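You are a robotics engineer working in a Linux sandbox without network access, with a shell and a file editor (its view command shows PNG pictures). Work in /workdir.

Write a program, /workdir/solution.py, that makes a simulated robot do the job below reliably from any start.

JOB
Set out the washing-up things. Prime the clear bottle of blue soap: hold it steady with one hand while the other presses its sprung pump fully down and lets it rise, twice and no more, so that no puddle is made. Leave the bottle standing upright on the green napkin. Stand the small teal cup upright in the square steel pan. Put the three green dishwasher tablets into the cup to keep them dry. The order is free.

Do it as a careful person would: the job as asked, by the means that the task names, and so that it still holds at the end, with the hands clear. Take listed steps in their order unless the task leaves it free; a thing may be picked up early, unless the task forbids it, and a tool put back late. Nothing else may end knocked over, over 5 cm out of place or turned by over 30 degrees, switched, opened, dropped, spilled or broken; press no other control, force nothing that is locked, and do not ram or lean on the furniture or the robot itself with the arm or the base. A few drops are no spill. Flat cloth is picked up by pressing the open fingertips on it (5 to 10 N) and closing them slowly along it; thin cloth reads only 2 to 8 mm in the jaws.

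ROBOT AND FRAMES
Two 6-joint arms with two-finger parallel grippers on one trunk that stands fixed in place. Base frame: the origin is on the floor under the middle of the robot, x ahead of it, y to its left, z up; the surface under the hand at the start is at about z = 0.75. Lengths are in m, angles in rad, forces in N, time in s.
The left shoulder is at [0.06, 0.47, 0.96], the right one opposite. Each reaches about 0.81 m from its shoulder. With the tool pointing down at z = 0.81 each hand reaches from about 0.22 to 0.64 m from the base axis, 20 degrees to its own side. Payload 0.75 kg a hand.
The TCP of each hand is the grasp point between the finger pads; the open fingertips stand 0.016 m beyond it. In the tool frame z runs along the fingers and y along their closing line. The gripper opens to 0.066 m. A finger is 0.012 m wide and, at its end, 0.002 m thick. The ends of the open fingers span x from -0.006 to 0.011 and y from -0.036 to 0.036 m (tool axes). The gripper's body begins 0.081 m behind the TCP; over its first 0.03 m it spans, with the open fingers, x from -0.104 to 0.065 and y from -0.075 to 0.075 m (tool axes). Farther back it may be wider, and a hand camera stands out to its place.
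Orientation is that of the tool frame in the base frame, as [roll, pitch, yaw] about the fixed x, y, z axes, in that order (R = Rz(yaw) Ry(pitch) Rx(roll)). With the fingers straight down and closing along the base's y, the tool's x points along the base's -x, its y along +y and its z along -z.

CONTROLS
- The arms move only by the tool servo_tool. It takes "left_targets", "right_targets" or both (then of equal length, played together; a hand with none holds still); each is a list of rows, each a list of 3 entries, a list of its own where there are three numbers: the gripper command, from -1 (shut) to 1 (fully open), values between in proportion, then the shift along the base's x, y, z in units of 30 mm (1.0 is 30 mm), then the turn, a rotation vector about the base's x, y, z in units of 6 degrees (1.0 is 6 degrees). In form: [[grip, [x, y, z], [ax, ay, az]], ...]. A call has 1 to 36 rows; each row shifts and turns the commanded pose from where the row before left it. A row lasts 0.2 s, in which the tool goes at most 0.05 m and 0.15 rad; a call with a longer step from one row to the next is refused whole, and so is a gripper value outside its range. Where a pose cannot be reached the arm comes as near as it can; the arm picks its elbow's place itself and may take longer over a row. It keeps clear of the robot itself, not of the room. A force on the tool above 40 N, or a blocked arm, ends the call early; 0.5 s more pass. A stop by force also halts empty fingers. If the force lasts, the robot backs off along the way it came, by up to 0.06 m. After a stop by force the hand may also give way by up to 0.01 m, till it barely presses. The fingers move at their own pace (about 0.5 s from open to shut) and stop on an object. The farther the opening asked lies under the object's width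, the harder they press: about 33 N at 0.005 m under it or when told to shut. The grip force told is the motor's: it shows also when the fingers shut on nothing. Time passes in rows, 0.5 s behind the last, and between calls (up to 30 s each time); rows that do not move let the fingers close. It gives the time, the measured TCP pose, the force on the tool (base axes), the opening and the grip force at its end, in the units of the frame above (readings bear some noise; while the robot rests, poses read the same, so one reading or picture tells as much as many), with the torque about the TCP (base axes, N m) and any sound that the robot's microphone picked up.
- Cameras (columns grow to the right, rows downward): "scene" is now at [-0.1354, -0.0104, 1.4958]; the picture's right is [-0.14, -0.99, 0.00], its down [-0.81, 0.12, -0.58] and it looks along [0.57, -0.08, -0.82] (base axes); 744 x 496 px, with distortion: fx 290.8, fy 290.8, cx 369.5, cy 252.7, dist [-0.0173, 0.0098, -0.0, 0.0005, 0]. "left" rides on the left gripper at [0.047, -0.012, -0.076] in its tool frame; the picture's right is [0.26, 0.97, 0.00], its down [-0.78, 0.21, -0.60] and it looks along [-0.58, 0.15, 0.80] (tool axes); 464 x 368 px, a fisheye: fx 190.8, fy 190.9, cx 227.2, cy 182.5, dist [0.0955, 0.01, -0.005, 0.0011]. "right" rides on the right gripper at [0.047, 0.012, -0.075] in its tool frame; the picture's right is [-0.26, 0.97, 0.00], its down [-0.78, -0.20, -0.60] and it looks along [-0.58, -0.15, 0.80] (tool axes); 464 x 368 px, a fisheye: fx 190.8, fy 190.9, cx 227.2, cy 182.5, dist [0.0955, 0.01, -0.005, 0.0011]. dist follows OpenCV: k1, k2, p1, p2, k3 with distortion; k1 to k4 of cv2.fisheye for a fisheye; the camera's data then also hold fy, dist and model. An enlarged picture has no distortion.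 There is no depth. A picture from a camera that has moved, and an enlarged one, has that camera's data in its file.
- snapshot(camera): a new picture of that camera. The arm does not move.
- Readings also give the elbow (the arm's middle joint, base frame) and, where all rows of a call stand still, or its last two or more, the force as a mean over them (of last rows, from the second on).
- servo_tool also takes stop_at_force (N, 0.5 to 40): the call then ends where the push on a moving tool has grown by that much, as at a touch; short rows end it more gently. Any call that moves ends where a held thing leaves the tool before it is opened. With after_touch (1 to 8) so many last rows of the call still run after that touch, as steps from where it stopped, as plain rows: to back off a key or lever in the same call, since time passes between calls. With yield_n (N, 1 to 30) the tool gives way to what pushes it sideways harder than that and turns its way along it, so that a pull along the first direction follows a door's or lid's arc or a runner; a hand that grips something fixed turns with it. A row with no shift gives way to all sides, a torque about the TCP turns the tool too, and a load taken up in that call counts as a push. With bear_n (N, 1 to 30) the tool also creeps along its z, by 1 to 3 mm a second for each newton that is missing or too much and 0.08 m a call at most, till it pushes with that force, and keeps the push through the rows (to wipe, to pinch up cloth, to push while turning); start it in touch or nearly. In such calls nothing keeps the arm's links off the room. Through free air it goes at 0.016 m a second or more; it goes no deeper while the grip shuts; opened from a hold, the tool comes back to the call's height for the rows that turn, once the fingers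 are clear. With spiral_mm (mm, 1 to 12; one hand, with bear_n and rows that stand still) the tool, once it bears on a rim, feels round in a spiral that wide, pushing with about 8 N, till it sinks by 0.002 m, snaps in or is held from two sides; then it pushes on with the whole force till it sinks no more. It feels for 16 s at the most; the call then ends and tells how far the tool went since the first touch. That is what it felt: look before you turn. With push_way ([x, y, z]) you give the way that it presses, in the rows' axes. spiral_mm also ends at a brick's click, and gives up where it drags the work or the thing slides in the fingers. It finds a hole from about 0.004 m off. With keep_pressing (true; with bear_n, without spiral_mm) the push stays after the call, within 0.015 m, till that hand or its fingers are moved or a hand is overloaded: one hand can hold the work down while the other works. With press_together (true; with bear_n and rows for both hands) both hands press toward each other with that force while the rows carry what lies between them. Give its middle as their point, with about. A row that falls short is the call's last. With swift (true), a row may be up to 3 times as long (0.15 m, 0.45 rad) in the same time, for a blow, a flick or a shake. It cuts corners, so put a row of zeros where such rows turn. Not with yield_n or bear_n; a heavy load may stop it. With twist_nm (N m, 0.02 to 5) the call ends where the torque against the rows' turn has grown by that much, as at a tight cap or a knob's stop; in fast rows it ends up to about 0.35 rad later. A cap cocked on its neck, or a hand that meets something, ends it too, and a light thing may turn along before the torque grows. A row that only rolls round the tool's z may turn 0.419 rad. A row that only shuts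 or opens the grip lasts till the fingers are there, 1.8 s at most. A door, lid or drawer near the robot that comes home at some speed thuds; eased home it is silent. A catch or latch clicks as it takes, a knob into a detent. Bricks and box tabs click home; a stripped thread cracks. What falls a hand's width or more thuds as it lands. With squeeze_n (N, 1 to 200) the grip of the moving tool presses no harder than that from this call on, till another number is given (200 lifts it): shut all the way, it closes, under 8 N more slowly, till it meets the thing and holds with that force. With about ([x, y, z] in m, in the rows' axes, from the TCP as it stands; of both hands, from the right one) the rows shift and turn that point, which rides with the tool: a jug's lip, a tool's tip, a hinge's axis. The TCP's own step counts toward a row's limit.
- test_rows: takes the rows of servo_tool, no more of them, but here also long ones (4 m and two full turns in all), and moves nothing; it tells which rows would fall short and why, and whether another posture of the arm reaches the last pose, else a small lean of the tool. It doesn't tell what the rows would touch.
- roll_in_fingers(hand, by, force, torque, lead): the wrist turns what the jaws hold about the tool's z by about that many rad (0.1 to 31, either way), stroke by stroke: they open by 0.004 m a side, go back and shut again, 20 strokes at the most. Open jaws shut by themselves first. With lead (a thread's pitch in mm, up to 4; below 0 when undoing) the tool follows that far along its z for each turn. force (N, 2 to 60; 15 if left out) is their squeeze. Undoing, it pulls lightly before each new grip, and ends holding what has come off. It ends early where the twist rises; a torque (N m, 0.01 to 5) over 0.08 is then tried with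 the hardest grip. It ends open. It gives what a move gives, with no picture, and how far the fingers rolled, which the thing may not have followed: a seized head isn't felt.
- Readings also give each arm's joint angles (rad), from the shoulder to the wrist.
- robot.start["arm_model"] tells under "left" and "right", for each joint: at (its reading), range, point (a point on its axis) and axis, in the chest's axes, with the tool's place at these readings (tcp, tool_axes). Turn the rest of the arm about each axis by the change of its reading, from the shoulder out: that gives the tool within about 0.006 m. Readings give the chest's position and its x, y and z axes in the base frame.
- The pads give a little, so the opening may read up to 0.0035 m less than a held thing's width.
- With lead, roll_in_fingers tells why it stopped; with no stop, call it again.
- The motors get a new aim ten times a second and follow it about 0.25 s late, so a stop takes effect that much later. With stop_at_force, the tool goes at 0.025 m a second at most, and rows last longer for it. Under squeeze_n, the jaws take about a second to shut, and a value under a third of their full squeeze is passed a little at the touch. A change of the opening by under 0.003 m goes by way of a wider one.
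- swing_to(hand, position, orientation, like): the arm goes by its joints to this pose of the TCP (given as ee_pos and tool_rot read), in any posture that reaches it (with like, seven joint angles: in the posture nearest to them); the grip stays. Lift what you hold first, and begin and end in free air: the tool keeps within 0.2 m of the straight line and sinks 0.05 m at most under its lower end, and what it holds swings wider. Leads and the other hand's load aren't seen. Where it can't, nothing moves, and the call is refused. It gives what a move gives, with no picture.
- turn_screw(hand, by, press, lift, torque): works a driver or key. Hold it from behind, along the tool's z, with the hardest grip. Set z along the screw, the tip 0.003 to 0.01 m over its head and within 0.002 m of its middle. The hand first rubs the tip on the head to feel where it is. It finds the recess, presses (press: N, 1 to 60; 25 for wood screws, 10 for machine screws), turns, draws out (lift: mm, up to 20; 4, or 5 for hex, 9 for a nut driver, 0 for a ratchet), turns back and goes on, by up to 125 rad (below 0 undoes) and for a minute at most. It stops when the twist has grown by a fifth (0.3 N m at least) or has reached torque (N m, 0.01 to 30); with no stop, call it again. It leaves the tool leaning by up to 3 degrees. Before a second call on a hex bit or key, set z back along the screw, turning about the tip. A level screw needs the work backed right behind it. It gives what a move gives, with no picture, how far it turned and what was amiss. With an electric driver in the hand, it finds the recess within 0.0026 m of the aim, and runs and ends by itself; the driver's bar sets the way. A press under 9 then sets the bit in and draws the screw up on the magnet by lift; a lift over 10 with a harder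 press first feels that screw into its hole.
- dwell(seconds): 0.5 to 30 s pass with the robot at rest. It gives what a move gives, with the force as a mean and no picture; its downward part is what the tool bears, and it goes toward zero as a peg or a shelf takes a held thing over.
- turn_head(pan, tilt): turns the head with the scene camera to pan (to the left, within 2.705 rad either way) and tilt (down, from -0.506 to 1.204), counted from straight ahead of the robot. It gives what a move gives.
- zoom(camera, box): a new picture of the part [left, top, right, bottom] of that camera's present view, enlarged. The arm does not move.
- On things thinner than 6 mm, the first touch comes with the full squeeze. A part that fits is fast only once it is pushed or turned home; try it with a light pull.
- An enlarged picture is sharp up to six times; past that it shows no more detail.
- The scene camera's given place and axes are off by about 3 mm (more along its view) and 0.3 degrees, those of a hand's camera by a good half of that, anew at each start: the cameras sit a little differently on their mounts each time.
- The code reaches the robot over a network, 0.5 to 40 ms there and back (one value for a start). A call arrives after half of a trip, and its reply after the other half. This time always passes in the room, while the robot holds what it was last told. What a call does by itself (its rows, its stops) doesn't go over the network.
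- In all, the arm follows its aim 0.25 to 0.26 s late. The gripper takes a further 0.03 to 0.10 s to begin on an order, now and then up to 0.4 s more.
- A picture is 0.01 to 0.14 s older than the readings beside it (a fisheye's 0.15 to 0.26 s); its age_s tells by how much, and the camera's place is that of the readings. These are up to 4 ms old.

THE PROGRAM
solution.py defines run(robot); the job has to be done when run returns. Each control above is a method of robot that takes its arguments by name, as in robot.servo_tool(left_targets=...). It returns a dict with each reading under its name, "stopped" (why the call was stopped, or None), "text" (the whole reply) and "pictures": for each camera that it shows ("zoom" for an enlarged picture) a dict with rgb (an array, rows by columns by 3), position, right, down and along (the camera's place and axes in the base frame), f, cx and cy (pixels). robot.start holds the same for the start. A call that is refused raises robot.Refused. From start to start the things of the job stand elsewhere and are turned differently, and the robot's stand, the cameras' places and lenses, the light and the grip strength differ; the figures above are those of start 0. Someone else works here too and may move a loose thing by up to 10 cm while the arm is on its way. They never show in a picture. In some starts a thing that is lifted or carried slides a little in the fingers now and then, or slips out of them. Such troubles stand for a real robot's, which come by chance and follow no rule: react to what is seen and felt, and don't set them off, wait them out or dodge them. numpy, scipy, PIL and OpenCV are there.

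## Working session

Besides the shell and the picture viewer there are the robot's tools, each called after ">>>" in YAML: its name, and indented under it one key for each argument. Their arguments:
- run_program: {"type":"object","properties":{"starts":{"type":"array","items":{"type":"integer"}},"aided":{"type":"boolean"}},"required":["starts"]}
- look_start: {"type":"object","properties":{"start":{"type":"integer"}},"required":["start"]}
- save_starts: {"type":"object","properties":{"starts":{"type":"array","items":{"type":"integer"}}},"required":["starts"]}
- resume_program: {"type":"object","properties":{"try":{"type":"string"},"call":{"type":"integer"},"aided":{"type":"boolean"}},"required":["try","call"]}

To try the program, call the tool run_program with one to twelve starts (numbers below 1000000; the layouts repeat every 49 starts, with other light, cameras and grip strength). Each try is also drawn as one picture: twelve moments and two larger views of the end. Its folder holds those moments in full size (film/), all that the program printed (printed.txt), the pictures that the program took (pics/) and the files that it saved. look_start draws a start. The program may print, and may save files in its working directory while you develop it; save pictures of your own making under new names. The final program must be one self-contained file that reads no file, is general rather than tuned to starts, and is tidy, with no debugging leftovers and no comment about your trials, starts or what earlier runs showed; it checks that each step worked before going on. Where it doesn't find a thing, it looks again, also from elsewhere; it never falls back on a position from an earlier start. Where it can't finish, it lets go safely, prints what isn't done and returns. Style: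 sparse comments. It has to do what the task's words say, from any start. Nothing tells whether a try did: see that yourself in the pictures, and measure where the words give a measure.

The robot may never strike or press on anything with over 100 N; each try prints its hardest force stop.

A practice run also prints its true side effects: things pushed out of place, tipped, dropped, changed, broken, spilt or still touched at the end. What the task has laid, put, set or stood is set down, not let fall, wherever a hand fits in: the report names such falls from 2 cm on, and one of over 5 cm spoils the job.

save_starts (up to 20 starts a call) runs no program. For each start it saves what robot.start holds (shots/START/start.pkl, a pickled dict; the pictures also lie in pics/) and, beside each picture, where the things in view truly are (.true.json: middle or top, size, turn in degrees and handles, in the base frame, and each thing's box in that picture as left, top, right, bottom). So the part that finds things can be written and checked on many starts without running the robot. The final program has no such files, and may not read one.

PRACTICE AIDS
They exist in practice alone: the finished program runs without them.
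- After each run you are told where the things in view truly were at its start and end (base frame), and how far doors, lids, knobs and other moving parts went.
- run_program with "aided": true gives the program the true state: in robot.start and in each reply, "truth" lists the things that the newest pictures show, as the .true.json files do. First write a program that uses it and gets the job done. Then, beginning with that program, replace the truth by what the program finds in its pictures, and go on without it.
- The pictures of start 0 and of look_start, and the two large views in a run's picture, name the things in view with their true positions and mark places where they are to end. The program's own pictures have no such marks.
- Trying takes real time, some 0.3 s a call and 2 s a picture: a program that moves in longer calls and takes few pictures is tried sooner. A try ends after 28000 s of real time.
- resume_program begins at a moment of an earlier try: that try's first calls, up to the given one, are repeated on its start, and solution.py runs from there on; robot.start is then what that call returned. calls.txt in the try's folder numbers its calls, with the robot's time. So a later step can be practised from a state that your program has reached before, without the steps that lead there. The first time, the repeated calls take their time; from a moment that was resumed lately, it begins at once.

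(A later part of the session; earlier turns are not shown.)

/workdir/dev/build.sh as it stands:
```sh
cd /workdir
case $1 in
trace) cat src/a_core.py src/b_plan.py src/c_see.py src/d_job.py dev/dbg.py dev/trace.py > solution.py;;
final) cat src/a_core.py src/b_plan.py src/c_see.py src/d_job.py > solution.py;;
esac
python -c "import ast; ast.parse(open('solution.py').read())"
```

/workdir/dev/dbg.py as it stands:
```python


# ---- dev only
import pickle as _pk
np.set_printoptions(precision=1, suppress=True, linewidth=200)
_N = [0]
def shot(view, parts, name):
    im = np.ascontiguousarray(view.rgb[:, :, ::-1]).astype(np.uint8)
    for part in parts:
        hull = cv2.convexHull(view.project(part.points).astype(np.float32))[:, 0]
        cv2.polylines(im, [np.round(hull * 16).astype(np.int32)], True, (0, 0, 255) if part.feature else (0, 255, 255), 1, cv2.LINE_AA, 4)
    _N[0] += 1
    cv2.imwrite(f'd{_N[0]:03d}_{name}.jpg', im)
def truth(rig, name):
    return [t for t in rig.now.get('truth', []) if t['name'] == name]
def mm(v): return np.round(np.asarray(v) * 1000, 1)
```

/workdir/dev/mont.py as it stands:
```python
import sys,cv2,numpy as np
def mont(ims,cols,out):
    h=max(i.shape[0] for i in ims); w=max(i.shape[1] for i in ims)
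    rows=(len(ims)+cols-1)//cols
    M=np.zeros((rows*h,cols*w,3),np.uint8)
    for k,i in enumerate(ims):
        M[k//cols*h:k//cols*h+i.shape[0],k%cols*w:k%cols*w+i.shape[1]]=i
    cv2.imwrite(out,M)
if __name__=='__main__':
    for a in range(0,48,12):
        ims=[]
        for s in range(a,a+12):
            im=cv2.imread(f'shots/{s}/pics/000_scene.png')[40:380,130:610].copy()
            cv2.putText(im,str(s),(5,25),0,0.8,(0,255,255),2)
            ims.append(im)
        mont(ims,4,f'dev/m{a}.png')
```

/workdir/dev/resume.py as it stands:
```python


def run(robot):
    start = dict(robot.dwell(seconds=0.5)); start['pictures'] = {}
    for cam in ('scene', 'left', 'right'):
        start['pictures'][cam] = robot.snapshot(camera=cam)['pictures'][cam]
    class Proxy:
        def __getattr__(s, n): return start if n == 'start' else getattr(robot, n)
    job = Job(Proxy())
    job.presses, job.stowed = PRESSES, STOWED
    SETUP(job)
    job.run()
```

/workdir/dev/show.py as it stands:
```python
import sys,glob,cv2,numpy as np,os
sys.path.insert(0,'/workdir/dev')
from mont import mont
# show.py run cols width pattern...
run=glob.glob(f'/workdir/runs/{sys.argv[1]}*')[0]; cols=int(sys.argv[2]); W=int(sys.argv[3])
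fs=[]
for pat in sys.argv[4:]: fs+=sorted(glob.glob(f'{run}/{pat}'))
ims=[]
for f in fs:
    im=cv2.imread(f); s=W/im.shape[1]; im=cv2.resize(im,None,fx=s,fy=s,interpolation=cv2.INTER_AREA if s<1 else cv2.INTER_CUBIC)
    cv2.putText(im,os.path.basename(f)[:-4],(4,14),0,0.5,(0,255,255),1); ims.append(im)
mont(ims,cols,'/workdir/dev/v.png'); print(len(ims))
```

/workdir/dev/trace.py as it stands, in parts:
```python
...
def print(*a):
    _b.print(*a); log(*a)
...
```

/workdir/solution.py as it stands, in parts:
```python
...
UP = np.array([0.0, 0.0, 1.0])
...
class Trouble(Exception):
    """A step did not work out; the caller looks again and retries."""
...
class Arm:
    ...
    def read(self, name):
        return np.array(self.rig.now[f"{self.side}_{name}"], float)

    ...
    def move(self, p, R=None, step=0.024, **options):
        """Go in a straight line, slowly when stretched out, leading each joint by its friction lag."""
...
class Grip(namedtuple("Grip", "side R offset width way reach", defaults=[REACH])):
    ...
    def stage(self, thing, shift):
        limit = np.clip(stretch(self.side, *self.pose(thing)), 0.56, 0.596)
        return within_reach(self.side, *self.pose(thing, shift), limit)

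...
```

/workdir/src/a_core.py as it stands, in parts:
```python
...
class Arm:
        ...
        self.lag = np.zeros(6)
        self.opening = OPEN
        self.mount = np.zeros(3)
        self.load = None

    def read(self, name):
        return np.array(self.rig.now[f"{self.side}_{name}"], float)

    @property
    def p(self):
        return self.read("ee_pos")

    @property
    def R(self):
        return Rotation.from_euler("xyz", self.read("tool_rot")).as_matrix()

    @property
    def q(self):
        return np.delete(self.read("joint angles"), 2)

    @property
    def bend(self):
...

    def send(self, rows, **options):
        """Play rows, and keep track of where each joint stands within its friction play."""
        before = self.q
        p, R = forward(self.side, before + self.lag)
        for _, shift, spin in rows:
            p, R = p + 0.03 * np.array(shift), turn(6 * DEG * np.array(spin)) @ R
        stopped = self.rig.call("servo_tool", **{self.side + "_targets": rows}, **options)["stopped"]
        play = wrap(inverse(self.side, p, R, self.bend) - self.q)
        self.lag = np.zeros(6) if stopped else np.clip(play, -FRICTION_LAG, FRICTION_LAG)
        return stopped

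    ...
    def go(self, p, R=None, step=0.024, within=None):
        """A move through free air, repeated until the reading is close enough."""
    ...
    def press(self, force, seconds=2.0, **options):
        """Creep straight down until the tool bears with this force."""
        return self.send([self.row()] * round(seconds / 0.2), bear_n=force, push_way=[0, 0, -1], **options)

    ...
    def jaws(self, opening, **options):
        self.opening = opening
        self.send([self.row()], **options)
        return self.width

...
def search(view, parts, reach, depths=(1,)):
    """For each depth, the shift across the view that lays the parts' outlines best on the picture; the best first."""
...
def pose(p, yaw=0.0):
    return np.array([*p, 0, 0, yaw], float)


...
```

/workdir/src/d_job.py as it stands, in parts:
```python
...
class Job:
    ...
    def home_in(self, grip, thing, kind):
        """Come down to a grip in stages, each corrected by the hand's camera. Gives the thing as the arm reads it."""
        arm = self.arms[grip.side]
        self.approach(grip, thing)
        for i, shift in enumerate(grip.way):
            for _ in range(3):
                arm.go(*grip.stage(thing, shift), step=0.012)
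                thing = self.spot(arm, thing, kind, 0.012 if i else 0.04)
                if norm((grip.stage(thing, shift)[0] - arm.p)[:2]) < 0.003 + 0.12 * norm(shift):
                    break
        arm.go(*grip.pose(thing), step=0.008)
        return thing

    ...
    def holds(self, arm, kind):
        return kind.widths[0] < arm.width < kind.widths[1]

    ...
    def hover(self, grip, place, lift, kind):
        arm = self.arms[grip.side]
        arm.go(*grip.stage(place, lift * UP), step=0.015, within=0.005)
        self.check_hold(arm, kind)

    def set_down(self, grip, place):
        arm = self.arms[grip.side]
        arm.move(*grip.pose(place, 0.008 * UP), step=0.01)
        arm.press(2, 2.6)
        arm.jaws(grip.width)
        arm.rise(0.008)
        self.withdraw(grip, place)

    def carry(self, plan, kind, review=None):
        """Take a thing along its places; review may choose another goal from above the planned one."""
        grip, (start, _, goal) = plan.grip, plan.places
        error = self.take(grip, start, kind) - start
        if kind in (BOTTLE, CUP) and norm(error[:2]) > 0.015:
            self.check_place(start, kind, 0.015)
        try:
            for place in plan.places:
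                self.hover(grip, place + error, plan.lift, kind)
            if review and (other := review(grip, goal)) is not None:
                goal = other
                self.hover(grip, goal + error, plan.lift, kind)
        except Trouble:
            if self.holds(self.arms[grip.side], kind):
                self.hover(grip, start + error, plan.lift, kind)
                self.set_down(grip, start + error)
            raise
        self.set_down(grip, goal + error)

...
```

```bash
cd /workdir; grep -nE "^SURVEY|^CARRY|^FETCH|^PRIME|^STOP|^Look|HIGHF|HOVER|INHAND bot|FINAL bot" runs/051_start2069/trace.txt | cut -c1-150 | head -80; grep -c RETRY runs/051_*/trace.txt | paste -s; grep -h RETRY runs/051_*/trace.txt
```

```text
1:SURVEY s001 {'bot': '586 27 353', 'cup': '404 304 -0', 'pan': '552 193 -0', 'nap': '522 -207 8'} ['312 182 72 h16', '328 18 100 h16', '420 64 108 h1
3:CARRY t=3 call 5 the bottle left lift 0.025 to [420.8 -28.3] turn -75
14:  FINAL bot err [ 1.8 -0.4  0.9] q 0.63 pitch 38 stretch 0.549
17:Looking again: the bottle is not in the fingers.
21:SURVEY s006 {'bot': '600 8 210', 'cup': '403 304 -0', 'pan': '552 193 -0', 'nap': '522 -207 8'} ['312 182 72 h16', '328 18 100 h16', '420 64 108 h1
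23:FETCH t=36 call 26 
37:  HOVER off [ 4.1 -0.8  1.2] stretch 0.398 dt 1.5
54:SURVEY s016 {'bot': '600 8 210', 'cup': '403 304 -0', 'pan': '552 193 -0', 'nap': '522 -207 8'} ['328 18 100 h16', '420 64 108 h16'] [([401.0, -235
56:FETCH t=72 call 59 
72:  HOVER off [ 1.9 -3.2 -0.4] stretch 0.542 dt 1.5
89:SURVEY s027 {'bot': '600 8 210', 'cup': '404 304 -0', 'pan': '552 193 -0', 'nap': '522 -207 8'} ['420 64 108 h16'] [([401.0, -235.0], 41)] gap 13.1
91:FETCH t=104 call 94 
105:  HOVER off [ 1.8  1.2 -2.7] stretch 0.555 dt 1.7
122:SURVEY s037 {'bot': '600 8 210', 'cup': '401 303 -0', 'pan': '552 193 -0', 'nap': '522 -207 8'} [] [([401.0, -235.0], 41)] gap 13.1
124:CARRY t=135 call 126 the bottle right lift 0.025 to [360. -20.] turn -10
135:  FINAL bot err [-0.3 -3.1  2.6] q 0.76 pitch 30 stretch 0.565
137:STOP call 143 stopped in row 5 (right hand): the force on the tool passed its limit 
139:  HOVER off [ 1.5  0.1 -2.7] stretch 0.564 dt 1.3
140:  d042 INHAND bot [0.  1.6 0.3] lean [-1.5 -1.9] q 0.73 
146:Looking again: the right arm was stopped: stopped in row 5 (right hand): the force on the tool passed its limit at 40 N (the readings are from aft
147:SURVEY s043 {'bot': '603 6 210', 'cup': '404 304 -0', 'pan': '552 193 -0', 'nap': '522 -207 8'} [] [([402.3, -235.4], 41)] gap 10.1
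149:CARRY t=182 call 156 the bottle right lift 0.025 to [360. -20.] turn -10
160:  FINAL bot err [ 2.2 -1.  -4.6] q 0.78 pitch 30 stretch 0.560
162:STOP call 172 stopped in row 5 (right hand): the force on the tool passed its limit 
163:STOP call 174 stopped in row 4 (right hand): the force on the tool passed its limit 
164:Looking again: the right arm was stopped: stopped in row 4 (right hand): the force on the tool passed its limit at 40 N (the readings are from aft
168:SURVEY s048 {'bot': '598 2 209', 'cup': '404 304 -0', 'pan': '552 193 -0', 'nap': '522 -207 8'} [] [([402.3, -235.4], 41)] gap 7.0
170:CARRY t=222 call 182 the bottle right lift 0.025 to [360. -20.] turn -9
181:  FINAL bot err [-0.6 -0.4 -1. ] q 0.75 pitch 29 stretch 0.547
184:  HOVER off [-0.5  0.3 -2.2] stretch 0.548 dt 2.3
185:  d053 INHAND bot [-1.3  1.7  4. ] lean [-0.7 -1. ] q 0.72 
187:  HOVER off [ 1.5 -0.2  4.9] stretch 0.472 dt 4.3
188:  d054 INHAND bot [-1.2  1.8  3.8] lean [-0.8 -0.9] q 0.73 
190:  HOVER off [-0.8 -1.4 -1.8] stretch 0.416 dt 2.6
191:  d055 INHAND bot [-1.2  1.7  3.8] lean [-0.8 -0.9] q 0.77 
197:SURVEY s056 {'bot': '368 -16 349', 'cup': '404 304 -0', 'pan': '552 193 -0', 'nap': '522 -207 8'} [] [([401.0, -235.1], 41)] gap 21.9
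199:CARRY t=264 call 216 the bottle right lift 0.025 to [ 318.5 -134.5] turn -341
210:  FINAL bot err [-0.6  0.6 -1. ] q 0.70 pitch 71 stretch 0.522
213:  HOVER off [ 1.8 -1.8 -0.9] stretch 0.529 dt 1.7
214:  d061 INHAND bot [ 1.  -0.9  3.8] lean [0.3 0.2] q 0.72 
216:  HOVER off [-0.4 -1.   2.4] stretch 0.461 dt 2.7
217:  d062 INHAND bot [ 1.6 -0.8  3.8] lean [0.3 0.4] q 0.71 
219:  HOVER off [-0.4  1.4  3.6] stretch 0.403 dt 1.6
220:  d063 INHAND bot [ 1.4 -0.7  3.5] lean [0.1 0.4] q 0.71 
226:SURVEY s064 {'bot': '318 -135 9', 'cup': '404 304 -0', 'pan': '552 193 -0', 'nap': '521 -207 8'} [] [([399.5, -236.4], 40)] gap 2.6
228:PRIME t=300 call 246 
240:  FINAL bot err [-3.8  1.3  2.9] q 0.79 pitch 28 stretch 0.516
251:  FINAL bot err [ 0.1  0.3 -0.3] q 0.68 pitch 44 stretch 0.369
267:SURVEY s073 {'bot': '318 -136 9', 'cup': '404 304 -0', 'pan': '552 193 -0', 'nap': '521 -207 8'} [] [([399.5, -236.4], 40)] gap 2.7
269:CARRY t=355 call 302 the bottle right lift 0.025 to [ 521.3 -207. ] turn -9
280:  FINAL bot err [ 0.3  0.7 -0.6] q 0.63 pitch 79 stretch 0.422
283:  HOVER off [-0.2  2.6 -3.3] stretch 0.433 dt 0.9
284:  d078 INHAND bot [ 0.1 -0.7  2.6] lean [0.1 1. ] q 0.67 
286:  HOVER off [-1.1 -1.  -3.6] stretch 0.517 dt 2.6
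287:  d079 INHAND bot [ 0.1 -0.7  2.2] lean [0.3 0.9] q 0.71 
289:  HOVER off [-0.6  1.1 -0.5] stretch 0.530 dt 2.5
290:  d080 INHAND bot [-0.  -0.9  2.3] lean [0.3 0.8] q 0.78 
296:SURVEY s081 {'bot': '517 -208 359', 'cup': '404 304 -0', 'pan': '552 193 -0', 'nap': '522 -207 8'} [] [([401.0, -235.0], 41)] gap -184.1
298:CARRY t=389 call 330 the cup left lift 0.063 to [539.2 200.3] turn 0
312:  HOVER off [ 3.9 -0.3  1.4] stretch 0.369 dt 1.5
315:  HOVER off [1.1 0.2 1.1] stretch 0.449 dt 2.6
318:  HOVER off [-1.8  2.  -3.6] stretch 0.525 dt 1.8
325:SURVEY s089 {'bot': '517 -208 359', 'cup': '535 201 0', 'pan': '552 193 -0', 'nap': '522 -207 8'} [] [([401.0, -235.0], 41)] gap -184.1
runs/051_start2064/trace.txt:0	runs/051_start2069/trace.txt:0	runs/051_start2072/trace.txt:0	runs/051_start2077/trace.txt:3	runs/051_start2080/trace.txt:0	runs/051_start2084/trace.txt:0	runs/051_start2091/trace.txt:0	runs/051_start2096/trace.txt:0	runs/051_start2100/trace.txt:3	runs/051_start2106/trace.txt:0
  d028 see tab jump [-7.9 -3.6 -6.6] lean/yaw [ 0.1 -0.   0. ] RETRY5 q 0.00
  d029 see boxg jump [-11.3  -1.6   6.8] lean/yaw [ 0.1 -0.  -6.4] RETRY5 q 0.05
  d030 see boxw jump [ -9.   -7.  -12.4] lean/yaw [ 0.1 -0.   0. ] RETRY5 q 0.00
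  d029 see tab jump [ -0.4  -4.8 -13.1] lean/yaw [ 0. -0.  0.] RETRY5 q 0.00
  d030 see boxg jump [-7.   3.1 -8.8] lean/yaw [ 0. -0.  0.] RETRY5 q 0.00
  d031 see boxw jump [16.  10.6  7.3] lean/yaw [ 0.  -0.   0.8] RETRY5 q 0.21
```

View /workdir/runs/051_start2069/film.png

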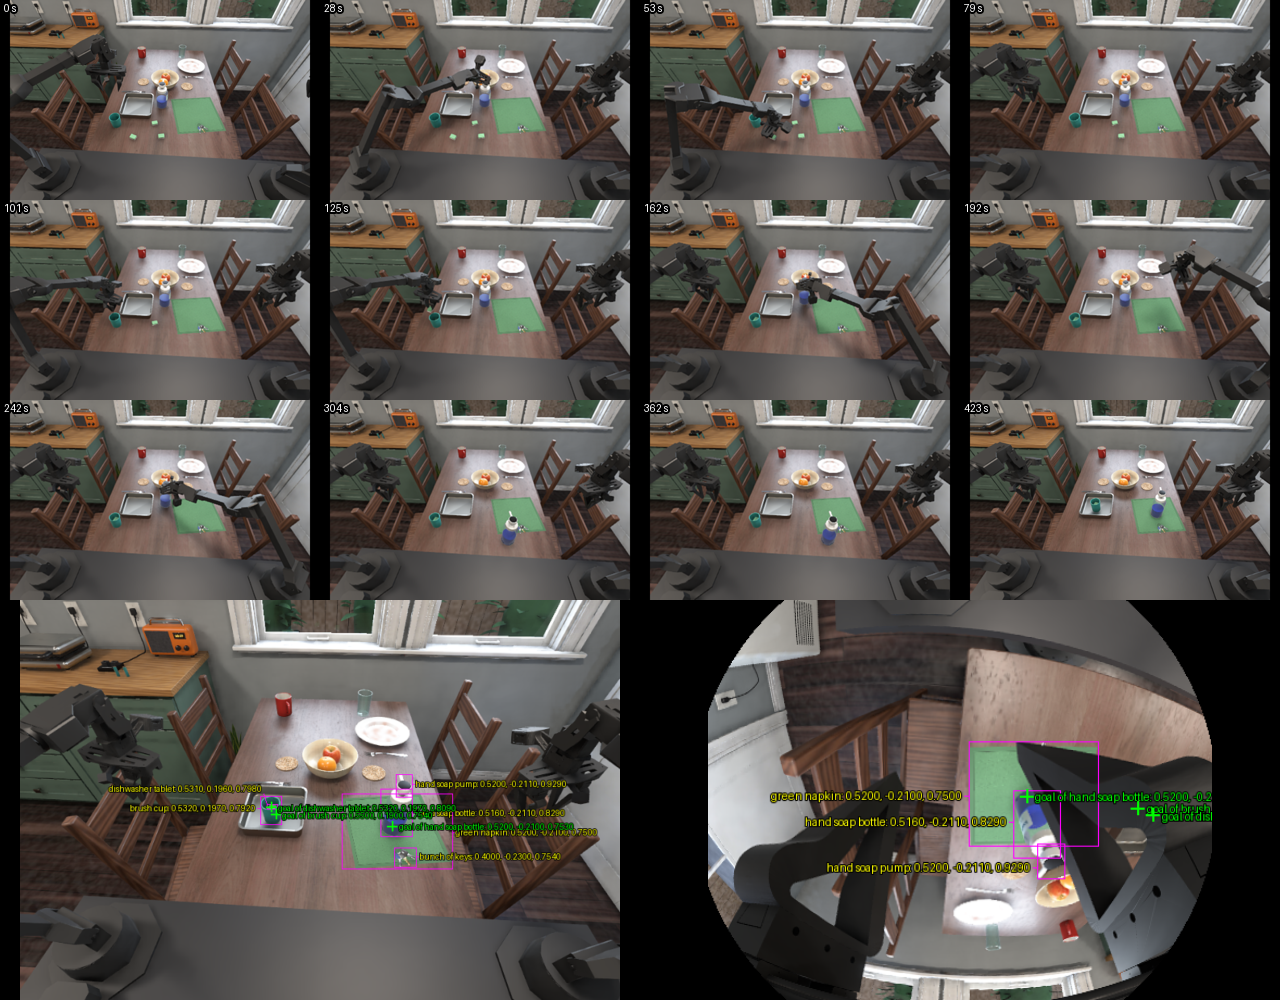

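```bash
cd /workdir; sed -n '3,21p;124,146p;160,168p' runs/051_start2069/trace.txt | cut -c1-170; sed -n '16,22p;140,146p' runs/051_start2069/calls.txt | cut -c1-200; grep -m1 "^STOP" -h runs/051_start2069/printed.txt
```

```text
CARRY t=3 call 5 the bottle left lift 0.025 to [420.8 -28.3] turn -75
 l jaws[0.06] c6 p [ 281.7  399.2 1094.8] w 59.8 g 0.0 F [ 4.8 -2.9  0.8] | 
 l go c8 off [ 1.  -0.1  0.6] w 59.8 | 
  d002 see bot jump [-3.4 -2.2  4.7] lean/yaw [-0.2 -0.7  0. ]  q 0.97
 l go c10 off [ 0.1 -0.4  2.7] w 59.8 | 
  d003 see bot jump [ 1.   1.2 -2.6] lean/yaw [ 0.1 -0.7 -0. ]  q 0.89
 l go c12 off [-4.   1.9 -6.9] w 59.8 | 
  d004 see bot jump [-0.7 -0.1 -3.4] lean/yaw [-0.  -0.8  0. ]  q 0.71
 l go c14 off [-1.4  1.1 -6. ] w 59.8 | 
  d005 see bot jump [-0.6 -0.2  2. ] lean/yaw [ 0.1 -0.8 -0. ]  q 0.73
 l go c16 off [ 1.7 -1.7  3.8] w 59.8 | 
  FINAL bot err [ 1.8 -0.4  0.9] q 0.63 pitch 38 stretch 0.549
 l jaws[0.0] c18 p [586.8  22.3 932.5] w 37.4 g 29.4 F [1.4 0.2 4.5] | 
 l go c21 off [ 1.8 -2.9 15.5] w 29.2 | 
Looking again: the bottle is not in the fingers.
 l jaws[0.06] c22 p [586.4  21.  972.6] w 59.8 g 0.0 F [ 16.6 -17.4  -1. ] | 
 l rise[0.01] c23 p [586.2  20.9 982.3] w 59.8 g 0.0 F [-0.1  1.7 -8. ] | 
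 l go c24 off [ 1.5 -2.9  6.8] w 59.8 | 
SURVEY s006 {'bot': '600 8 210', 'cup': '403 304 -0', 'pan': '552 193 -0', 'nap': '522 -207 8'} ['312 182 72 h16', '328 18 100 h16', '420 64 108 h16'] [([401.0, -235.0], 
CARRY t=135 call 126 the bottle right lift 0.025 to [360. -20.] turn -10
 r jaws[0.06] c127 p [ 279.9 -399.8 1096.6] w 59.8 g 0.0 F [4.1 0.9 4. ] | 
 r go c130 off [ 0.9 -0.1  0.7] w 59.8 | 
  d038 see bot jump [-6.6  7.1  3.7] lean/yaw [ 3.8  1.  -0. ]  q 0.94
 r go c132 off [-3.5 -0.6 -3.8] w 59.8 | 
  d039 see bot jump [-0.7 -2.3 -3.4] lean/yaw [3.9 1.4 0. ]  q 0.87
 r go c134 off [ 1.5 -2.   0.3] w 59.8 | 
  d040 see bot jump [ 1.  -2.7  0.3] lean/yaw [ 3.6  1.3 -0. ]  q 0.88
 r go c136 off [ 0.4 -1.3  0.2] w 59.8 | 
  d041 see bot jump [ 0.2 -1.   1.5] lean/yaw [3.6 1.3 0. ]  q 0.84
 r go c138 off [-1.2  3.4  2. ] w 59.8 | 
  FINAL bot err [-0.3 -3.1  2.6] q 0.76 pitch 30 stretch 0.565
 r jaws[0.0] c140 p [597.   12.2 924.6] w 37.1 g 30.3 F [-10.5 -11.8   3.8] | 
STOP call 143 stopped in row 5 (right hand): the force on the tool passed its limit 
 r go c144 off [ 1.5  0.1 -2.7] w 37.1 | 
  HOVER off [ 1.5  0.1 -2.7] stretch 0.564 dt 1.3
  d042 INHAND bot [0.  1.6 0.3] lean [-1.5 -1.9] q 0.73 
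 r press[2.0, 2.6] c147 p [597.4   6.8 924.3] w 37.1 g 30.4 F [1.8 2.  4.9] | 
 r jaws[0.06] c148 p [597.2   7.1 923.9] w 59.8 g 0.1 F [0.8 2.8 3.9] | 
 r rise[0.008] c151 p [595.9   8.  933. ] w 59.8 g 0.0 F [-0.8 -2.4 -6.9] | 
 r go c152 off [ 1.2 -0.4 -0.5] w 59.8 | 
 r go c153 off [ 0.2  2.5 -2.4] w 59.8 | 
Looking again: the right arm was stopped: stopped in row 5 (right hand): the force on the tool passed its limit at 40 N (the readings are from after the stop); the comman
  FINAL bot err [ 2.2 -1.  -4.6] q 0.78 pitch 30 stretch 0.560
 r jaws[0.0] c170 p [598.9   5.  918.8] w 37.1 g 29.6 F [3.6 6.3 5.4] | 
STOP call 172 stopped in row 5 (right hand): the force on the tool passed its limit 
STOP call 174 stopped in row 4 (right hand): the force on the tool passed its limit 
Looking again: the right arm was stopped: stopped in row 4 (right hand): the force on the tool passed its limit at 40 N (the readings are from after the stop); the comman
 r jaws[0.06] c175 p [597.8   3.6 922.8] w 59.8 g 0.0 F [-0.7 -0.8  0.6] | 
 r rise[0.01] c177 p [597.5   2.7 931.3] w 59.8 g 0.1 F [ 0.2 -0.7 -7.5] | 
 r go c178 off [ 2.   3.4 13.8] w 59.8 | 
SURVEY s048 {'bot': '598 2 209', 'cup': '404 304 -0', 'pan': '552 193 -0', 'nap': '522 -207 8'} [] [([402.3, -235.4], 41)] gap 7.0
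16 20.8 s servo_tool
17 20.8 s zoom
18 22.4 s servo_tool
19 23.5 s servo_tool
20 24.6 s servo_tool
21 25.6 s servo_tool
22 26.7 s servo_tool
140 158.1 s servo_tool
141 160.7 s servo_tool
142 162.2 s servo_tool
143 163.7 s servo_tool
144 165.0 s servo_tool
145 165.0 s zoom
146 167.1 s servo_tool
STOP call 143 stopped in row 5 (right hand): the force on the tool passed its limit 
```

```bash
cd /workdir; python - <<'EOF'
p='src/d_job.py'; s=open(p).read()
old='''            if self.holds(self.arms[grip.side], kind):
                self.hover(grip, start + error, plan.lift, kind)
                self.set_down(grip, start + error)
            raise
'''
new='''            arm = self.arms[grip.side]
            if arm.width > kind.widths[0] / 2:  # still between the fingers, however badly: put it back
                arm.move(*grip.stage(start + error, plan.lift * UP), step=0.015)
                self.set_down(grip, start + error)
            raise
'''
assert old in s; open(p,'w').write(s.replace(old,new))
EOF
sh dev/build.sh trace; cat dev/resume.py >> solution.py; cat >> solution.py <<'EOF'
PRESSES, STOWED = 0, 0
def SETUP(job):
    job.tries_left = {job.bottle_step: 1}
    check = job.check_hold; n = [0]
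    def failing(arm, kind):
        n[0] += 1
        if n[0] == 3: raise Trouble('injected for the test')
        check(arm, kind)
    job.check_hold = failing
EOF
sed -n 1,5p runs/051_start2069/calls.txt
```

```text
1 1.3 s swing_to
2 3.0 s swing_to
3 3.0 s zoom
4 3.2 s zoom
5 3.4 s zoom
```

>>> resume_program:
  try: "051_start2069"
  call: 2

```text
start 2069: the program ran to its end; ended at 51 s after 37 calls; force stops 0; side effects: none; picture: runs/052_start2069/film.png
truly, at the start (base frame, m): hand soap bottle middle [0.585, 0.024, 0.828], turned 84.0 degrees; hand soap pump middle [0.589, 0.024, 0.928], slid to -0.0 (shut 0.0, open 0.013); green napkin middle [0.52, -0.21, 0.75], its own corners [[0.647, -0.041, 0.75], [0.35, -0.083, 0.75], [0.392, -0.379, 0.75], [0.689, -0.338, 0.75]], 100% lying open; brush cup middle [0.4, 0.3, 0.788], turned 180.0 degrees; cakepan top [0.55, 0.19, 0.754], turned -180.0 degrees; dishwasher tablet middle [0.311, 0.179, 0.758], turned -110.0 degrees; dishwasher tablet middle [0.326, 0.015, 0.758], turned 101.0 degrees; dishwasher tablet middle [0.418, 0.061, 0.758], turned -72.0 degrees; cake pan middle [0.55, 0.19, 0.772], turned -180.0 degrees
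truly, at the end (base frame, m): hand soap bottle middle [0.574, 0.032, 0.828], turned 126.0 degrees; hand soap pump middle [0.577, 0.035, 0.928], slid to -0.0 (shut 0.0, open 0.013); green napkin middle [0.52, -0.21, 0.75], its own corners [[0.647, -0.041, 0.75], [0.35, -0.083, 0.75], [0.392, -0.379, 0.75], [0.689, -0.338, 0.75]], 100% lying open; brush cup middle [0.4, 0.3, 0.788], turned 180.0 degrees; cakepan top [0.55, 0.19, 0.754], turned -180.0 degrees; dishwasher tablet middle [0.311, 0.179, 0.758], turned -110.0 degrees; dishwasher tablet middle [0.326, 0.015, 0.758], turned 101.0 degrees; dishwasher tablet middle [0.418, 0.061, 0.758], turned -72.0 degrees; bunch of keys middle [0.4, -0.23, 0.754], turned -150.0 degrees
truly, parts that move: hand soap pump slides from 0 (shut) to 13 (open) mm: -0 at the start, -0 to 7.6 on the way, -0 at the end
STOP call 23 stopped in row 9 (left hand): the held thing left the tool; the comman
Looking again: injected for the test.
Not done: the pump was pressed 0 of 2 times; the bottle does not stand on the napkin; 0 of 3 tablets are in the cup; the cup does not stand in the pan.
```

```bash
cd /workdir; sed -n '3,40p' runs/052_start2069/trace.txt | cut -c1-170; python dev/show.py '052_start2069' 3 420 'd00[4-9]*'
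```

```text
CARRY t=4 call 3 the bottle left lift 0.025 to [420.8 -28.3] turn -75
 l jaws[0.06] c4 p [ 281.5  399.4 1094.8] w 59.8 g 0.0 F [ 4.7 -3.3  0.7] | 
 l go c6 off [ 0.6  0.1 -0. ] w 59.8 | 
  d002 see bot jump [-2.7 -2.1  3.4] lean/yaw [-0.  -0.8 -0. ]  q 0.98
 l go c8 off [ 0.3 -0.4  5.6] w 59.8 | 
  d003 see bot jump [-0.   0.9 -0.1] lean/yaw [ 0.1 -0.8 -0. ]  q 0.87
 l go c10 off [-4.9  0.6 -8. ] w 59.8 | 
  d004 see bot jump [-0.6 -0.1 -3.7] lean/yaw [-0.1 -0.8 -0. ]  q 0.68
 l go c12 off [ 1.8  2.5 -0.7] w 59.8 | 
  d005 see bot jump [ 2.7  1.2 -1.2] lean/yaw [-0.1 -0.9 -0. ]  q 0.64
 l go c14 off [-0.1 -0.2  0.6] w 59.8 | 
  FINAL bot err [ 1.8  2.  -2.3] q 0.64 pitch 39 stretch 0.549
 l jaws[0.0] c16 p [588.7  24.7 928.6] w 37.1 g 30.0 F [-5.9  5.   3.8] | 
 l go c18 off [ 0.4  1.4 -4.5] w 37.1 | 
  HOVER off [ 0.4  1.4 -4.5] stretch 0.554 dt 2.2
  d006 INHAND bot [-2.5  0.5  3.2] lean [-0.5  0.8] q 0.61 
 l go c22 off [-0.9 -1.2  6.5] w 38.4 | 
STOP call 23 stopped in row 9 (left hand): the held thing left the tool; the comman
 l press[2.0, 2.6] c25 p [588.   23.3 951.1] w 0.0 g 23.5 F [-3.7  3.   6.1] | 
 l jaws[0.06] c26 p [588.2  22.  953.5] w 60.2 g 0.1 F [ 2.9 -4.7  2.4] | 
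 l rise[0.008] c29 p [587.6  25.  964.1] w 60.2 g 0.1 F [-9.8  9.6 -5. ] | 
 l go c30 off [ 1.7  2.  -8. ] w 60.2 | 
 l go c31 off [-0.  -2.  -3.9] w 60.2 | 
Looking again: injected for the test.
SURVEY s007 {'bot': '575 35 33', 'cup': '403 304 -0', 'pan': '552 193 -0', 'nap': '522 -207 8'} ['312 182 72 h16', '328 18 100 h16', '420 64 108 h16'] [([401.0, -235.0], 
   truth 
Not done: the pump was pressed 0 of 2 times; the bottle does not stand on the napkin; 0 of 3 tablets are in the cup; the cup does not stand in the pan.
3
```

View /workdir/dev/v.png

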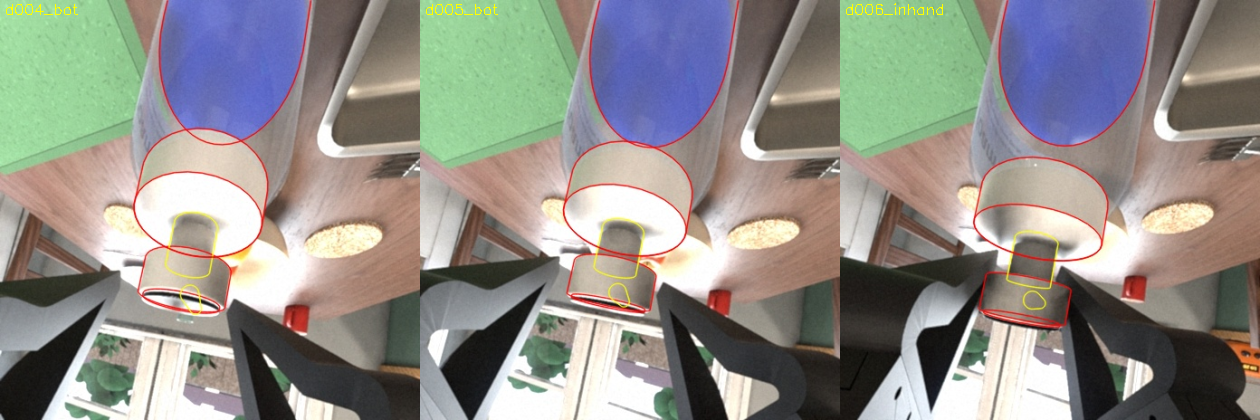

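```bash
cd /workdir; python - <<'EOF'
p='src/d_job.py'; s=open(p).read()
old='''            if arm.width > kind.widths[0] / 2:  # still between the fingers, however badly: put it back
'''
new='''            if not arm.empty:  # however badly it is held, put it back
'''
assert old in s; s=s.replace(old,new)
old='''        arm = self.arms[grip.side]
        arm.move(*grip.pose(place, 0.008 * UP), step=0.01)
        arm.press(2, 2.6)
        arm.jaws(grip.width)
'''
new='''        """Lower a thing until it bears, and let go. If it slips out first, the fingers go no lower."""
        arm = self.arms[grip.side]
        if not arm.empty:
            arm.move(*grip.pose(place, 0.008 * UP), step=0.01)
        if not arm.empty:
            arm.press(2, 2.6)
        arm.jaws(grip.width)
'''
assert old in s; s=s.replace(old,new)
open(p,'w').write(s)
p='src/a_core.py'; s=open(p).read()
old='''    def send(self, rows, **options):
'''
new='''    @property
    def empty(self):
        return self.width < 0.001

    def send(self, rows, **options):
'''
assert old in s; open(p,'w').write(s.replace(old,new))
EOF
sh dev/build.sh trace; cat dev/resume.py >> solution.py; cat >> solution.py <<'EOF'
PRESSES, STOWED = 0, 0
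def SETUP(job):
    job.tries_left = {job.bottle_step: 1}
    check = job.check_hold; n = [0]
    def failing(arm, kind):
        n[0] += 1
        if n[0] == 3: raise Trouble('injected for the test')
        check(arm, kind)
    job.check_hold = failing
EOF
```

```text
(no output)
```

>>> resume_program:
  try: "051_start2069"
  call: 2

```text
start 2069: the program ran to its end; ended at 51 s after 36 calls; force stops 0; side effects: none; picture: runs/053_start2069/film.png
truly, at the start (base frame, m): hand soap bottle middle [0.585, 0.024, 0.828], turned 84.0 degrees; hand soap pump middle [0.589, 0.024, 0.928], slid to -0.0 (shut 0.0, open 0.013); green napkin middle [0.52, -0.21, 0.75], its own corners [[0.647, -0.041, 0.75], [0.35, -0.083, 0.75], [0.392, -0.379, 0.75], [0.689, -0.338, 0.75]], 100% lying open; brush cup middle [0.4, 0.3, 0.788], turned 180.0 degrees; cakepan top [0.55, 0.19, 0.754], turned -180.0 degrees; dishwasher tablet middle [0.311, 0.179, 0.758], turned -110.0 degrees; dishwasher tablet middle [0.326, 0.015, 0.758], turned 101.0 degrees; dishwasher tablet middle [0.418, 0.061, 0.758], turned -72.0 degrees; cake pan middle [0.55, 0.19, 0.772], turned -180.0 degrees
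truly, at the end (base frame, m): hand soap bottle middle [0.589, 0.026, 0.828], turned 82.0 degrees; hand soap pump middle [0.592, 0.025, 0.928], slid to -0.0 (shut 0.0, open 0.013); green napkin middle [0.52, -0.21, 0.75], its own corners [[0.647, -0.041, 0.75], [0.35, -0.083, 0.75], [0.392, -0.379, 0.75], [0.689, -0.338, 0.75]], 100% lying open; brush cup middle [0.4, 0.3, 0.788], turned 180.0 degrees; cakepan top [0.55, 0.19, 0.754], turned -180.0 degrees; dishwasher tablet middle [0.311, 0.179, 0.758], turned -110.0 degrees; dishwasher tablet middle [0.326, 0.015, 0.758], turned 101.0 degrees; dishwasher tablet middle [0.418, 0.061, 0.758], turned -72.0 degrees; bunch of keys middle [0.4, -0.23, 0.754], turned -150.0 degrees
truly, parts that move: hand soap pump slides from 0 (shut) to 13 (open) mm: -0 at the start, -0 to 12.4 on the way, -0 at the end
Looking again: injected for the test.
Not done: the pump was pressed 0 of 2 times; the bottle does not stand on the napkin; 0 of 3 tablets are in the cup; the cup does not stand in the pan.
```

```bash
cd /workdir; sed -n '13,32p' runs/053_start2069/trace.txt | cut -c1-170; grep -h "left the tool\|is not in the fingers" runs/0{2[4-9],3[0-7],47,51}_*/trace.txt -H | grep Look | cut -c1-120
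```

```text
 l go c14 off [-1.3  0.2 -2.2] w 59.8 | 
  FINAL bot err [ 1.8  1.4 -0.9] q 0.63 pitch 39 stretch 0.549
 l jaws[0.0] c16 p [588.5  24.9 928.6] w 37.1 g 29.4 F [-10.4  10.2   2.2] | 
 l go c19 off [-0.3  0.9  3.9] w 38.4 | 
  HOVER off [-0.3  0.9  3.9] stretch 0.553 dt 3.4
  d006 INHAND bot [-0.8 -0.4 -8.1] lean [-1.9  2.3] q 0.35 
 l go c22 off [-2.2 -2.4  2.7] w 38.1 | 
 l press[2.0, 2.6] c25 p [590.8  25.9 944.5] w 38.1 g 30.1 F [ 1.5 -3.1  5.1] | 
 l jaws[0.06] c26 p [590.9  25.4 948.5] w 60.2 g 0.1 F [-4.1  3.2  0. ] | 
 l rise[0.008] c28 p [589.8  28.7 956.4] w 60.2 g 0.1 F [-8.5  7.8 -4.3] | 
 l go c29 off [ 2.1 -0.8 -4.9] w 60.2 | 
 l go c30 off [-1.2  0.6 -2.2] w 60.2 | 
Looking again: injected for the test.
SURVEY s007 {'bot': '590 29 351', 'cup': '403 304 -0', 'pan': '552 193 -0', 'nap': '522 -207 8'} ['312 182 72 h16', '328 18 100 h16', '420 64 108 h16'] [([401.0, -235.0],
   truth 
Not done: the pump was pressed 0 of 2 times; the bottle does not stand on the napkin; 0 of 3 tablets are in the cup; the cup does not stand in the pan.
runs/029_start249/trace.txt:Looking again: the left arm was stopped: stopped in row 1 (left hand): the held thing left t
runs/034_start331/trace.txt:Looking again: the left arm was stopped: stopped (left hand): the held thing left the tool; 
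runs/035_start272/trace.txt:Looking again: the tablet is not in the fingers.
runs/037_start1044/trace.txt:Looking again: the cup is not in the fingers.
runs/047_start2041/trace.txt:Looking again: the right arm was stopped: stopped in row 1 (right hand): the held thing lef
runs/047_start2041/trace.txt:Looking again: the cup is not in the fingers.
runs/051_start2069/trace.txt:Looking again: the bottle is not in the fingers.
```

```bash
cd /workdir; python3 - <<'EOF'
import re,glob,numpy as np
for f in sorted(glob.glob('runs/0*/trace.txt')):
    if not 24<=int(f[5:8])<=51: continue
    cur=None; out=[]
    for l in open(f):
        if l.startswith(('CARRY','FETCH')):
            cur=[l.split()[5][:3] if l.startswith('CARRY') else 'tab']; out.append(cur)
        m=re.search(r'INHAND (\w+) \[(.*?)\] lean \[(.*?)\] q ([\d.]+)',l)
        if m and cur: cur.append((np.array(m.group(2).split(),float),np.array(m.group(3).split(),float),float(m.group(4))))
        m=re.search(r'jaws\[0.0\] c\d+ p \[(.*?)\]',l)
        if m and cur and len(cur)==1: zg=float(m.group(1).split()[2])
        m=re.search(r'press\[2.0, 2.6\] c\d+ p \[(.*?)\]',l)
        if m and cur: cur.append(float(m.group(1).split()[2])-zg)
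    txt=[]
    for c in out:
        if c[0]!='bot': continue
        zs=[x for x in c[1:] if isinstance(x,tuple)]; dz=[x for x in c[1:] if isinstance(x,float)]
        if zs and (min(z[0][2] for z in zs)<0 or max(abs(z[1]).max() for z in zs)>4 or (dz and abs(dz[0])>7)):
            txt.append(' '.join('z%.0f/l%.0f/q%.1f'%(z[0][2],abs(z[1]).max(),z[2]) for z in zs)+' dz%s'%np.round(dz))
    if txt: print(f[5:-10],' || '.join(txt))
EOF
grep -c "CARRY.*bottle" runs/0{2[4-9],3[0-7],47,51}_*/trace.txt | awk -F: '{s+=$2} END{print s, NR}'
```

```text
024_start202 z-0/l1/q0.7 z0/l1/q0.8 z-1/l1/q0.7 dz[]
025_start256 z1/l0/q0.6 z-0/l1/q0.8 z-0/l0/q0.7 dz[]
025_start271 z-3/l1/q0.7 z-4/l1/q0.8 z-3/l1/q0.8 dz[]
029_start249 z-8/l1/q0.8 z-8/l1/q0.8 z-8/l1/q0.8 dz[2.]
029_start272 z3/l0/q0.8 z2/l0/q0.7 z2/l0/q0.8 dz[18.]
029_start282 z6/l0/q0.6 z5/l0/q0.7 z5/l0/q0.6 dz[-7.]
033_start310 z-0/l2/q0.6 z-1/l1/q0.7 z-1/l1/q0.8 dz[-2.]
033_start321 z4/l0/q0.8 z4/l0/q0.8 z4/l0/q0.8 dz[11.]
033_start331 z4/l0/q0.5 z3/l0/q0.6 z3/l1/q0.5 dz[-9.]
034_start272 z-5/l2/q0.8 dz[] || z-2/l2/q0.8 dz[] || z1/l2/q0.8 z1/l2/q0.9 z1/l2/q0.8 dz[12.]
034_start309 z-1/l1/q0.8 z-2/l1/q0.7 z-1/l0/q0.7 dz[-3.]
034_start321 z-2/l2/q0.9 z-2/l3/q0.8 z-2/l3/q0.8 dz[14.]
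034_start331 z-1/l1/q0.7 z-2/l1/q0.8 z-2/l1/q0.7 dz[-11.]
035_start272 z1/l2/q0.9 z-0/l2/q0.2 z1/l2/q0.2 dz[18.]
035_start349 z5/l0/q0.8 z4/l5/q0.8 z4/l7/q0.7 dz[1.]
035_start380 z5/l1/q0.6 z-0/l3/q0.4 z-0/l3/q0.4 dz[-5.] || z4/l1/q0.6 z3/l4/q0.7 z3/l4/q0.7 dz[3.] || z0/l0/q0.7 z0/l0/q0.8 z0/l0/q0.8 dz[9.]
037_start1010 z4/l1/q0.6 z4/l1/q0.6 z5/l1/q0.7 dz[11.]
037_start1017 z4/l1/q0.6 z4/l0/q0.6 z4/l1/q0.7 dz[-8.] || z3/l0/q0.7 z2/l5/q0.7 z2/l4/q0.7 dz[6.]
037_start1045 z-1/l0/q0.6 z-1/l0/q0.7 z-1/l0/q0.8 dz[-2.]
047_start2039 z5/l1/q0.7 z4/l1/q0.6 z4/l1/q0.7 dz[8.]
047_start2046 z4/l1/q0.6 z4/l1/q0.6 z5/l1/q0.6 dz[8.]
051_start2084 z5/l1/q0.8 z-0/l5/q0.8 z-0/l4/q0.7 dz[7.]
154 53
```

>>> resume_program:
  try: "051_start2069"
  call: 2
  aided: true

```text
start 2069: the program ran to its end; ended at 50 s after 36 calls; force stops 0; side effects: none; picture: runs/054_start2069/film.png
truly, at the start (base frame, m): hand soap bottle middle [0.585, 0.024, 0.828], turned 84.0 degrees; hand soap pump middle [0.589, 0.024, 0.928], slid to -0.0 (shut 0.0, open 0.013); green napkin middle [0.52, -0.21, 0.75], its own corners [[0.647, -0.041, 0.75], [0.35, -0.083, 0.75], [0.392, -0.379, 0.75], [0.689, -0.338, 0.75]], 100% lying open; brush cup middle [0.4, 0.3, 0.788], turned 180.0 degrees; cakepan top [0.55, 0.19, 0.754], turned -180.0 degrees; dishwasher tablet middle [0.311, 0.179, 0.758], turned -110.0 degrees; dishwasher tablet middle [0.326, 0.015, 0.758], turned 101.0 degrees; dishwasher tablet middle [0.418, 0.061, 0.758], turned -72.0 degrees; cake pan middle [0.55, 0.19, 0.772], turned -180.0 degrees
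truly, at the end (base frame, m): hand soap bottle middle [0.581, 0.025, 0.828], turned 80.0 degrees; hand soap pump middle [0.585, 0.024, 0.928], slid to -0.0 (shut 0.0, open 0.013); green napkin middle [0.52, -0.21, 0.75], its own corners [[0.647, -0.041, 0.75], [0.35, -0.083, 0.75], [0.392, -0.379, 0.75], [0.689, -0.338, 0.75]], 100% lying open; brush cup middle [0.4, 0.3, 0.788], turned 180.0 degrees; cakepan top [0.55, 0.19, 0.754], turned -180.0 degrees; dishwasher tablet middle [0.311, 0.179, 0.758], turned -110.0 degrees; dishwasher tablet middle [0.326, 0.015, 0.758], turned 101.0 degrees; dishwasher tablet middle [0.418, 0.061, 0.758], turned -72.0 degrees; bunch of keys middle [0.4, -0.23, 0.754], turned -150.0 degrees
truly, parts that move: hand soap pump slides from 0 (shut) to 13 (open) mm: -0 at the start, -0 to 13 on the way, -0 at the end
Looking again: injected for the test.
Not done: the pump was pressed 0 of 2 times; the bottle does not stand on the napkin; 0 of 3 tablets are in the cup; the cup does not stand in the pan.
```

```bash
cd /workdir; sed -n '13,32p' runs/054_start2069/trace.txt | cut -c1-200;  python dev/show.py '05[34]_start2069' 3 420 'd00[5-9]*'
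```

```text
 l go c14 off [0.4 0.9 0.7] w 59.8 | 
  FINAL bot err [ 0.2  0.3 -1.3] q 0.64 pitch 39 stretch 0.549
 l jaws[0.0] c16 p [587.4  24.6 928.4] w 37.1 g 30.0 F [ 3.2 -4.2  5.9] | bot 586 24 750 t0; pump 0.1
 l go c18 off [ 1.  -0.9 -0.3] w 37.1 | bot 584 22 773 t1
  HOVER off [ 1.  -0.9 -0.3] stretch 0.555 dt 2.1
  d006 INHAND bot [-1.  -0.2  3.2] lean [-0.4  0.3] q 0.61 
 l go c22 off [-0.6 -0.8  6.5] w 37.4 | bot 493 -9 749 t3
 l press[2.0, 2.6] c25 p [586.7  23.7 941.9] w 37.1 g 30.2 F [-2.8 -1.   5.7] | bot 581 25 750 t0; pump 12.8
 l jaws[0.06] c26 p [586.8  23.1 946.5] w 60.2 g 0.1 F [-3.   2.1  0.5] | 
 l rise[0.008] c28 p [589.   30.4 955.2] w 60.2 g 0.0 F [-12.1  10.7  -4.2] | 
 l go c29 off [ 4.6  1.7 -6.3] w 60.2 | 
 l go c30 off [-3.1 -0.8 -5. ] w 60.2 | 
Looking again: injected for the test.
SURVEY s007 {'bot': '582 28 349', 'cup': '403 304 -0', 'pan': '552 193 -0', 'nap': '522 -207 8'} ['312 182 72 h16', '328 18 100 h16', '420 64 108 h16'] [([401.0, -235.0], 41)] gap 35.5
   truth bot 581 25 750 t0; pump 0.0; nap 520 -210 1.00; cup 400 300 750 t0; tab 311 179 750 t0; tab 326 15 750 t0; tab 418 61 750 t0; key 400 -230 748 t4
Not done: the pump was pressed 0 of 2 times; the bottle does not stand on the napkin; 0 of 3 tablets are in the cup; the cup does not stand in the pan.
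2
```

View /workdir/dev/v.png

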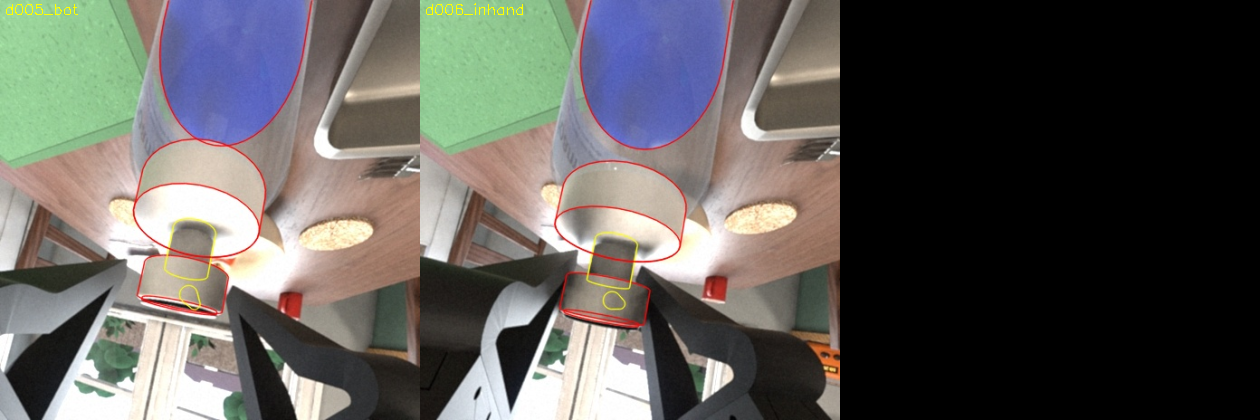

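```bash
cd /workdir; python3 - <<'EOF'
import re,glob,cv2,numpy as np
ims=[]; qs=[]
for f in sorted(glob.glob('runs/0*/trace.txt')):
    if not 29<=int(f[5:8])<=53: continue
    for l in open(f):
        m=re.search(r'(d\d+) INHAND bot \[(.*?)\] lean \[(.*?)\] q ([\d.]+)',l)
        if m:
            qs.append(float(m.group(4)))
            if float(m.group(4))<0.54:
                im=cv2.resize(cv2.imread(f[:-9]+m.group(1)+'_inhand.jpg'),(400,400)); cv2.putText(im,f[5:-10]+' q'+m.group(4),(4,14),0,0.5,(0,255,255),1); ims.append(im)
print(len(qs),np.histogram(qs,np.arange(0,1.05,0.1))[0],len(ims))
ims=ims[:12]; ims+=[ims[0]*0]*(-len(ims)%4)
cv2.imwrite('dev/v.png',np.vstack([np.hstack(ims[i:i+4]) for i in range(0,len(ims),4)]))
EOF
```

```text
372 [  0   2   0   2   2  14 130 172  46   4] 7
```

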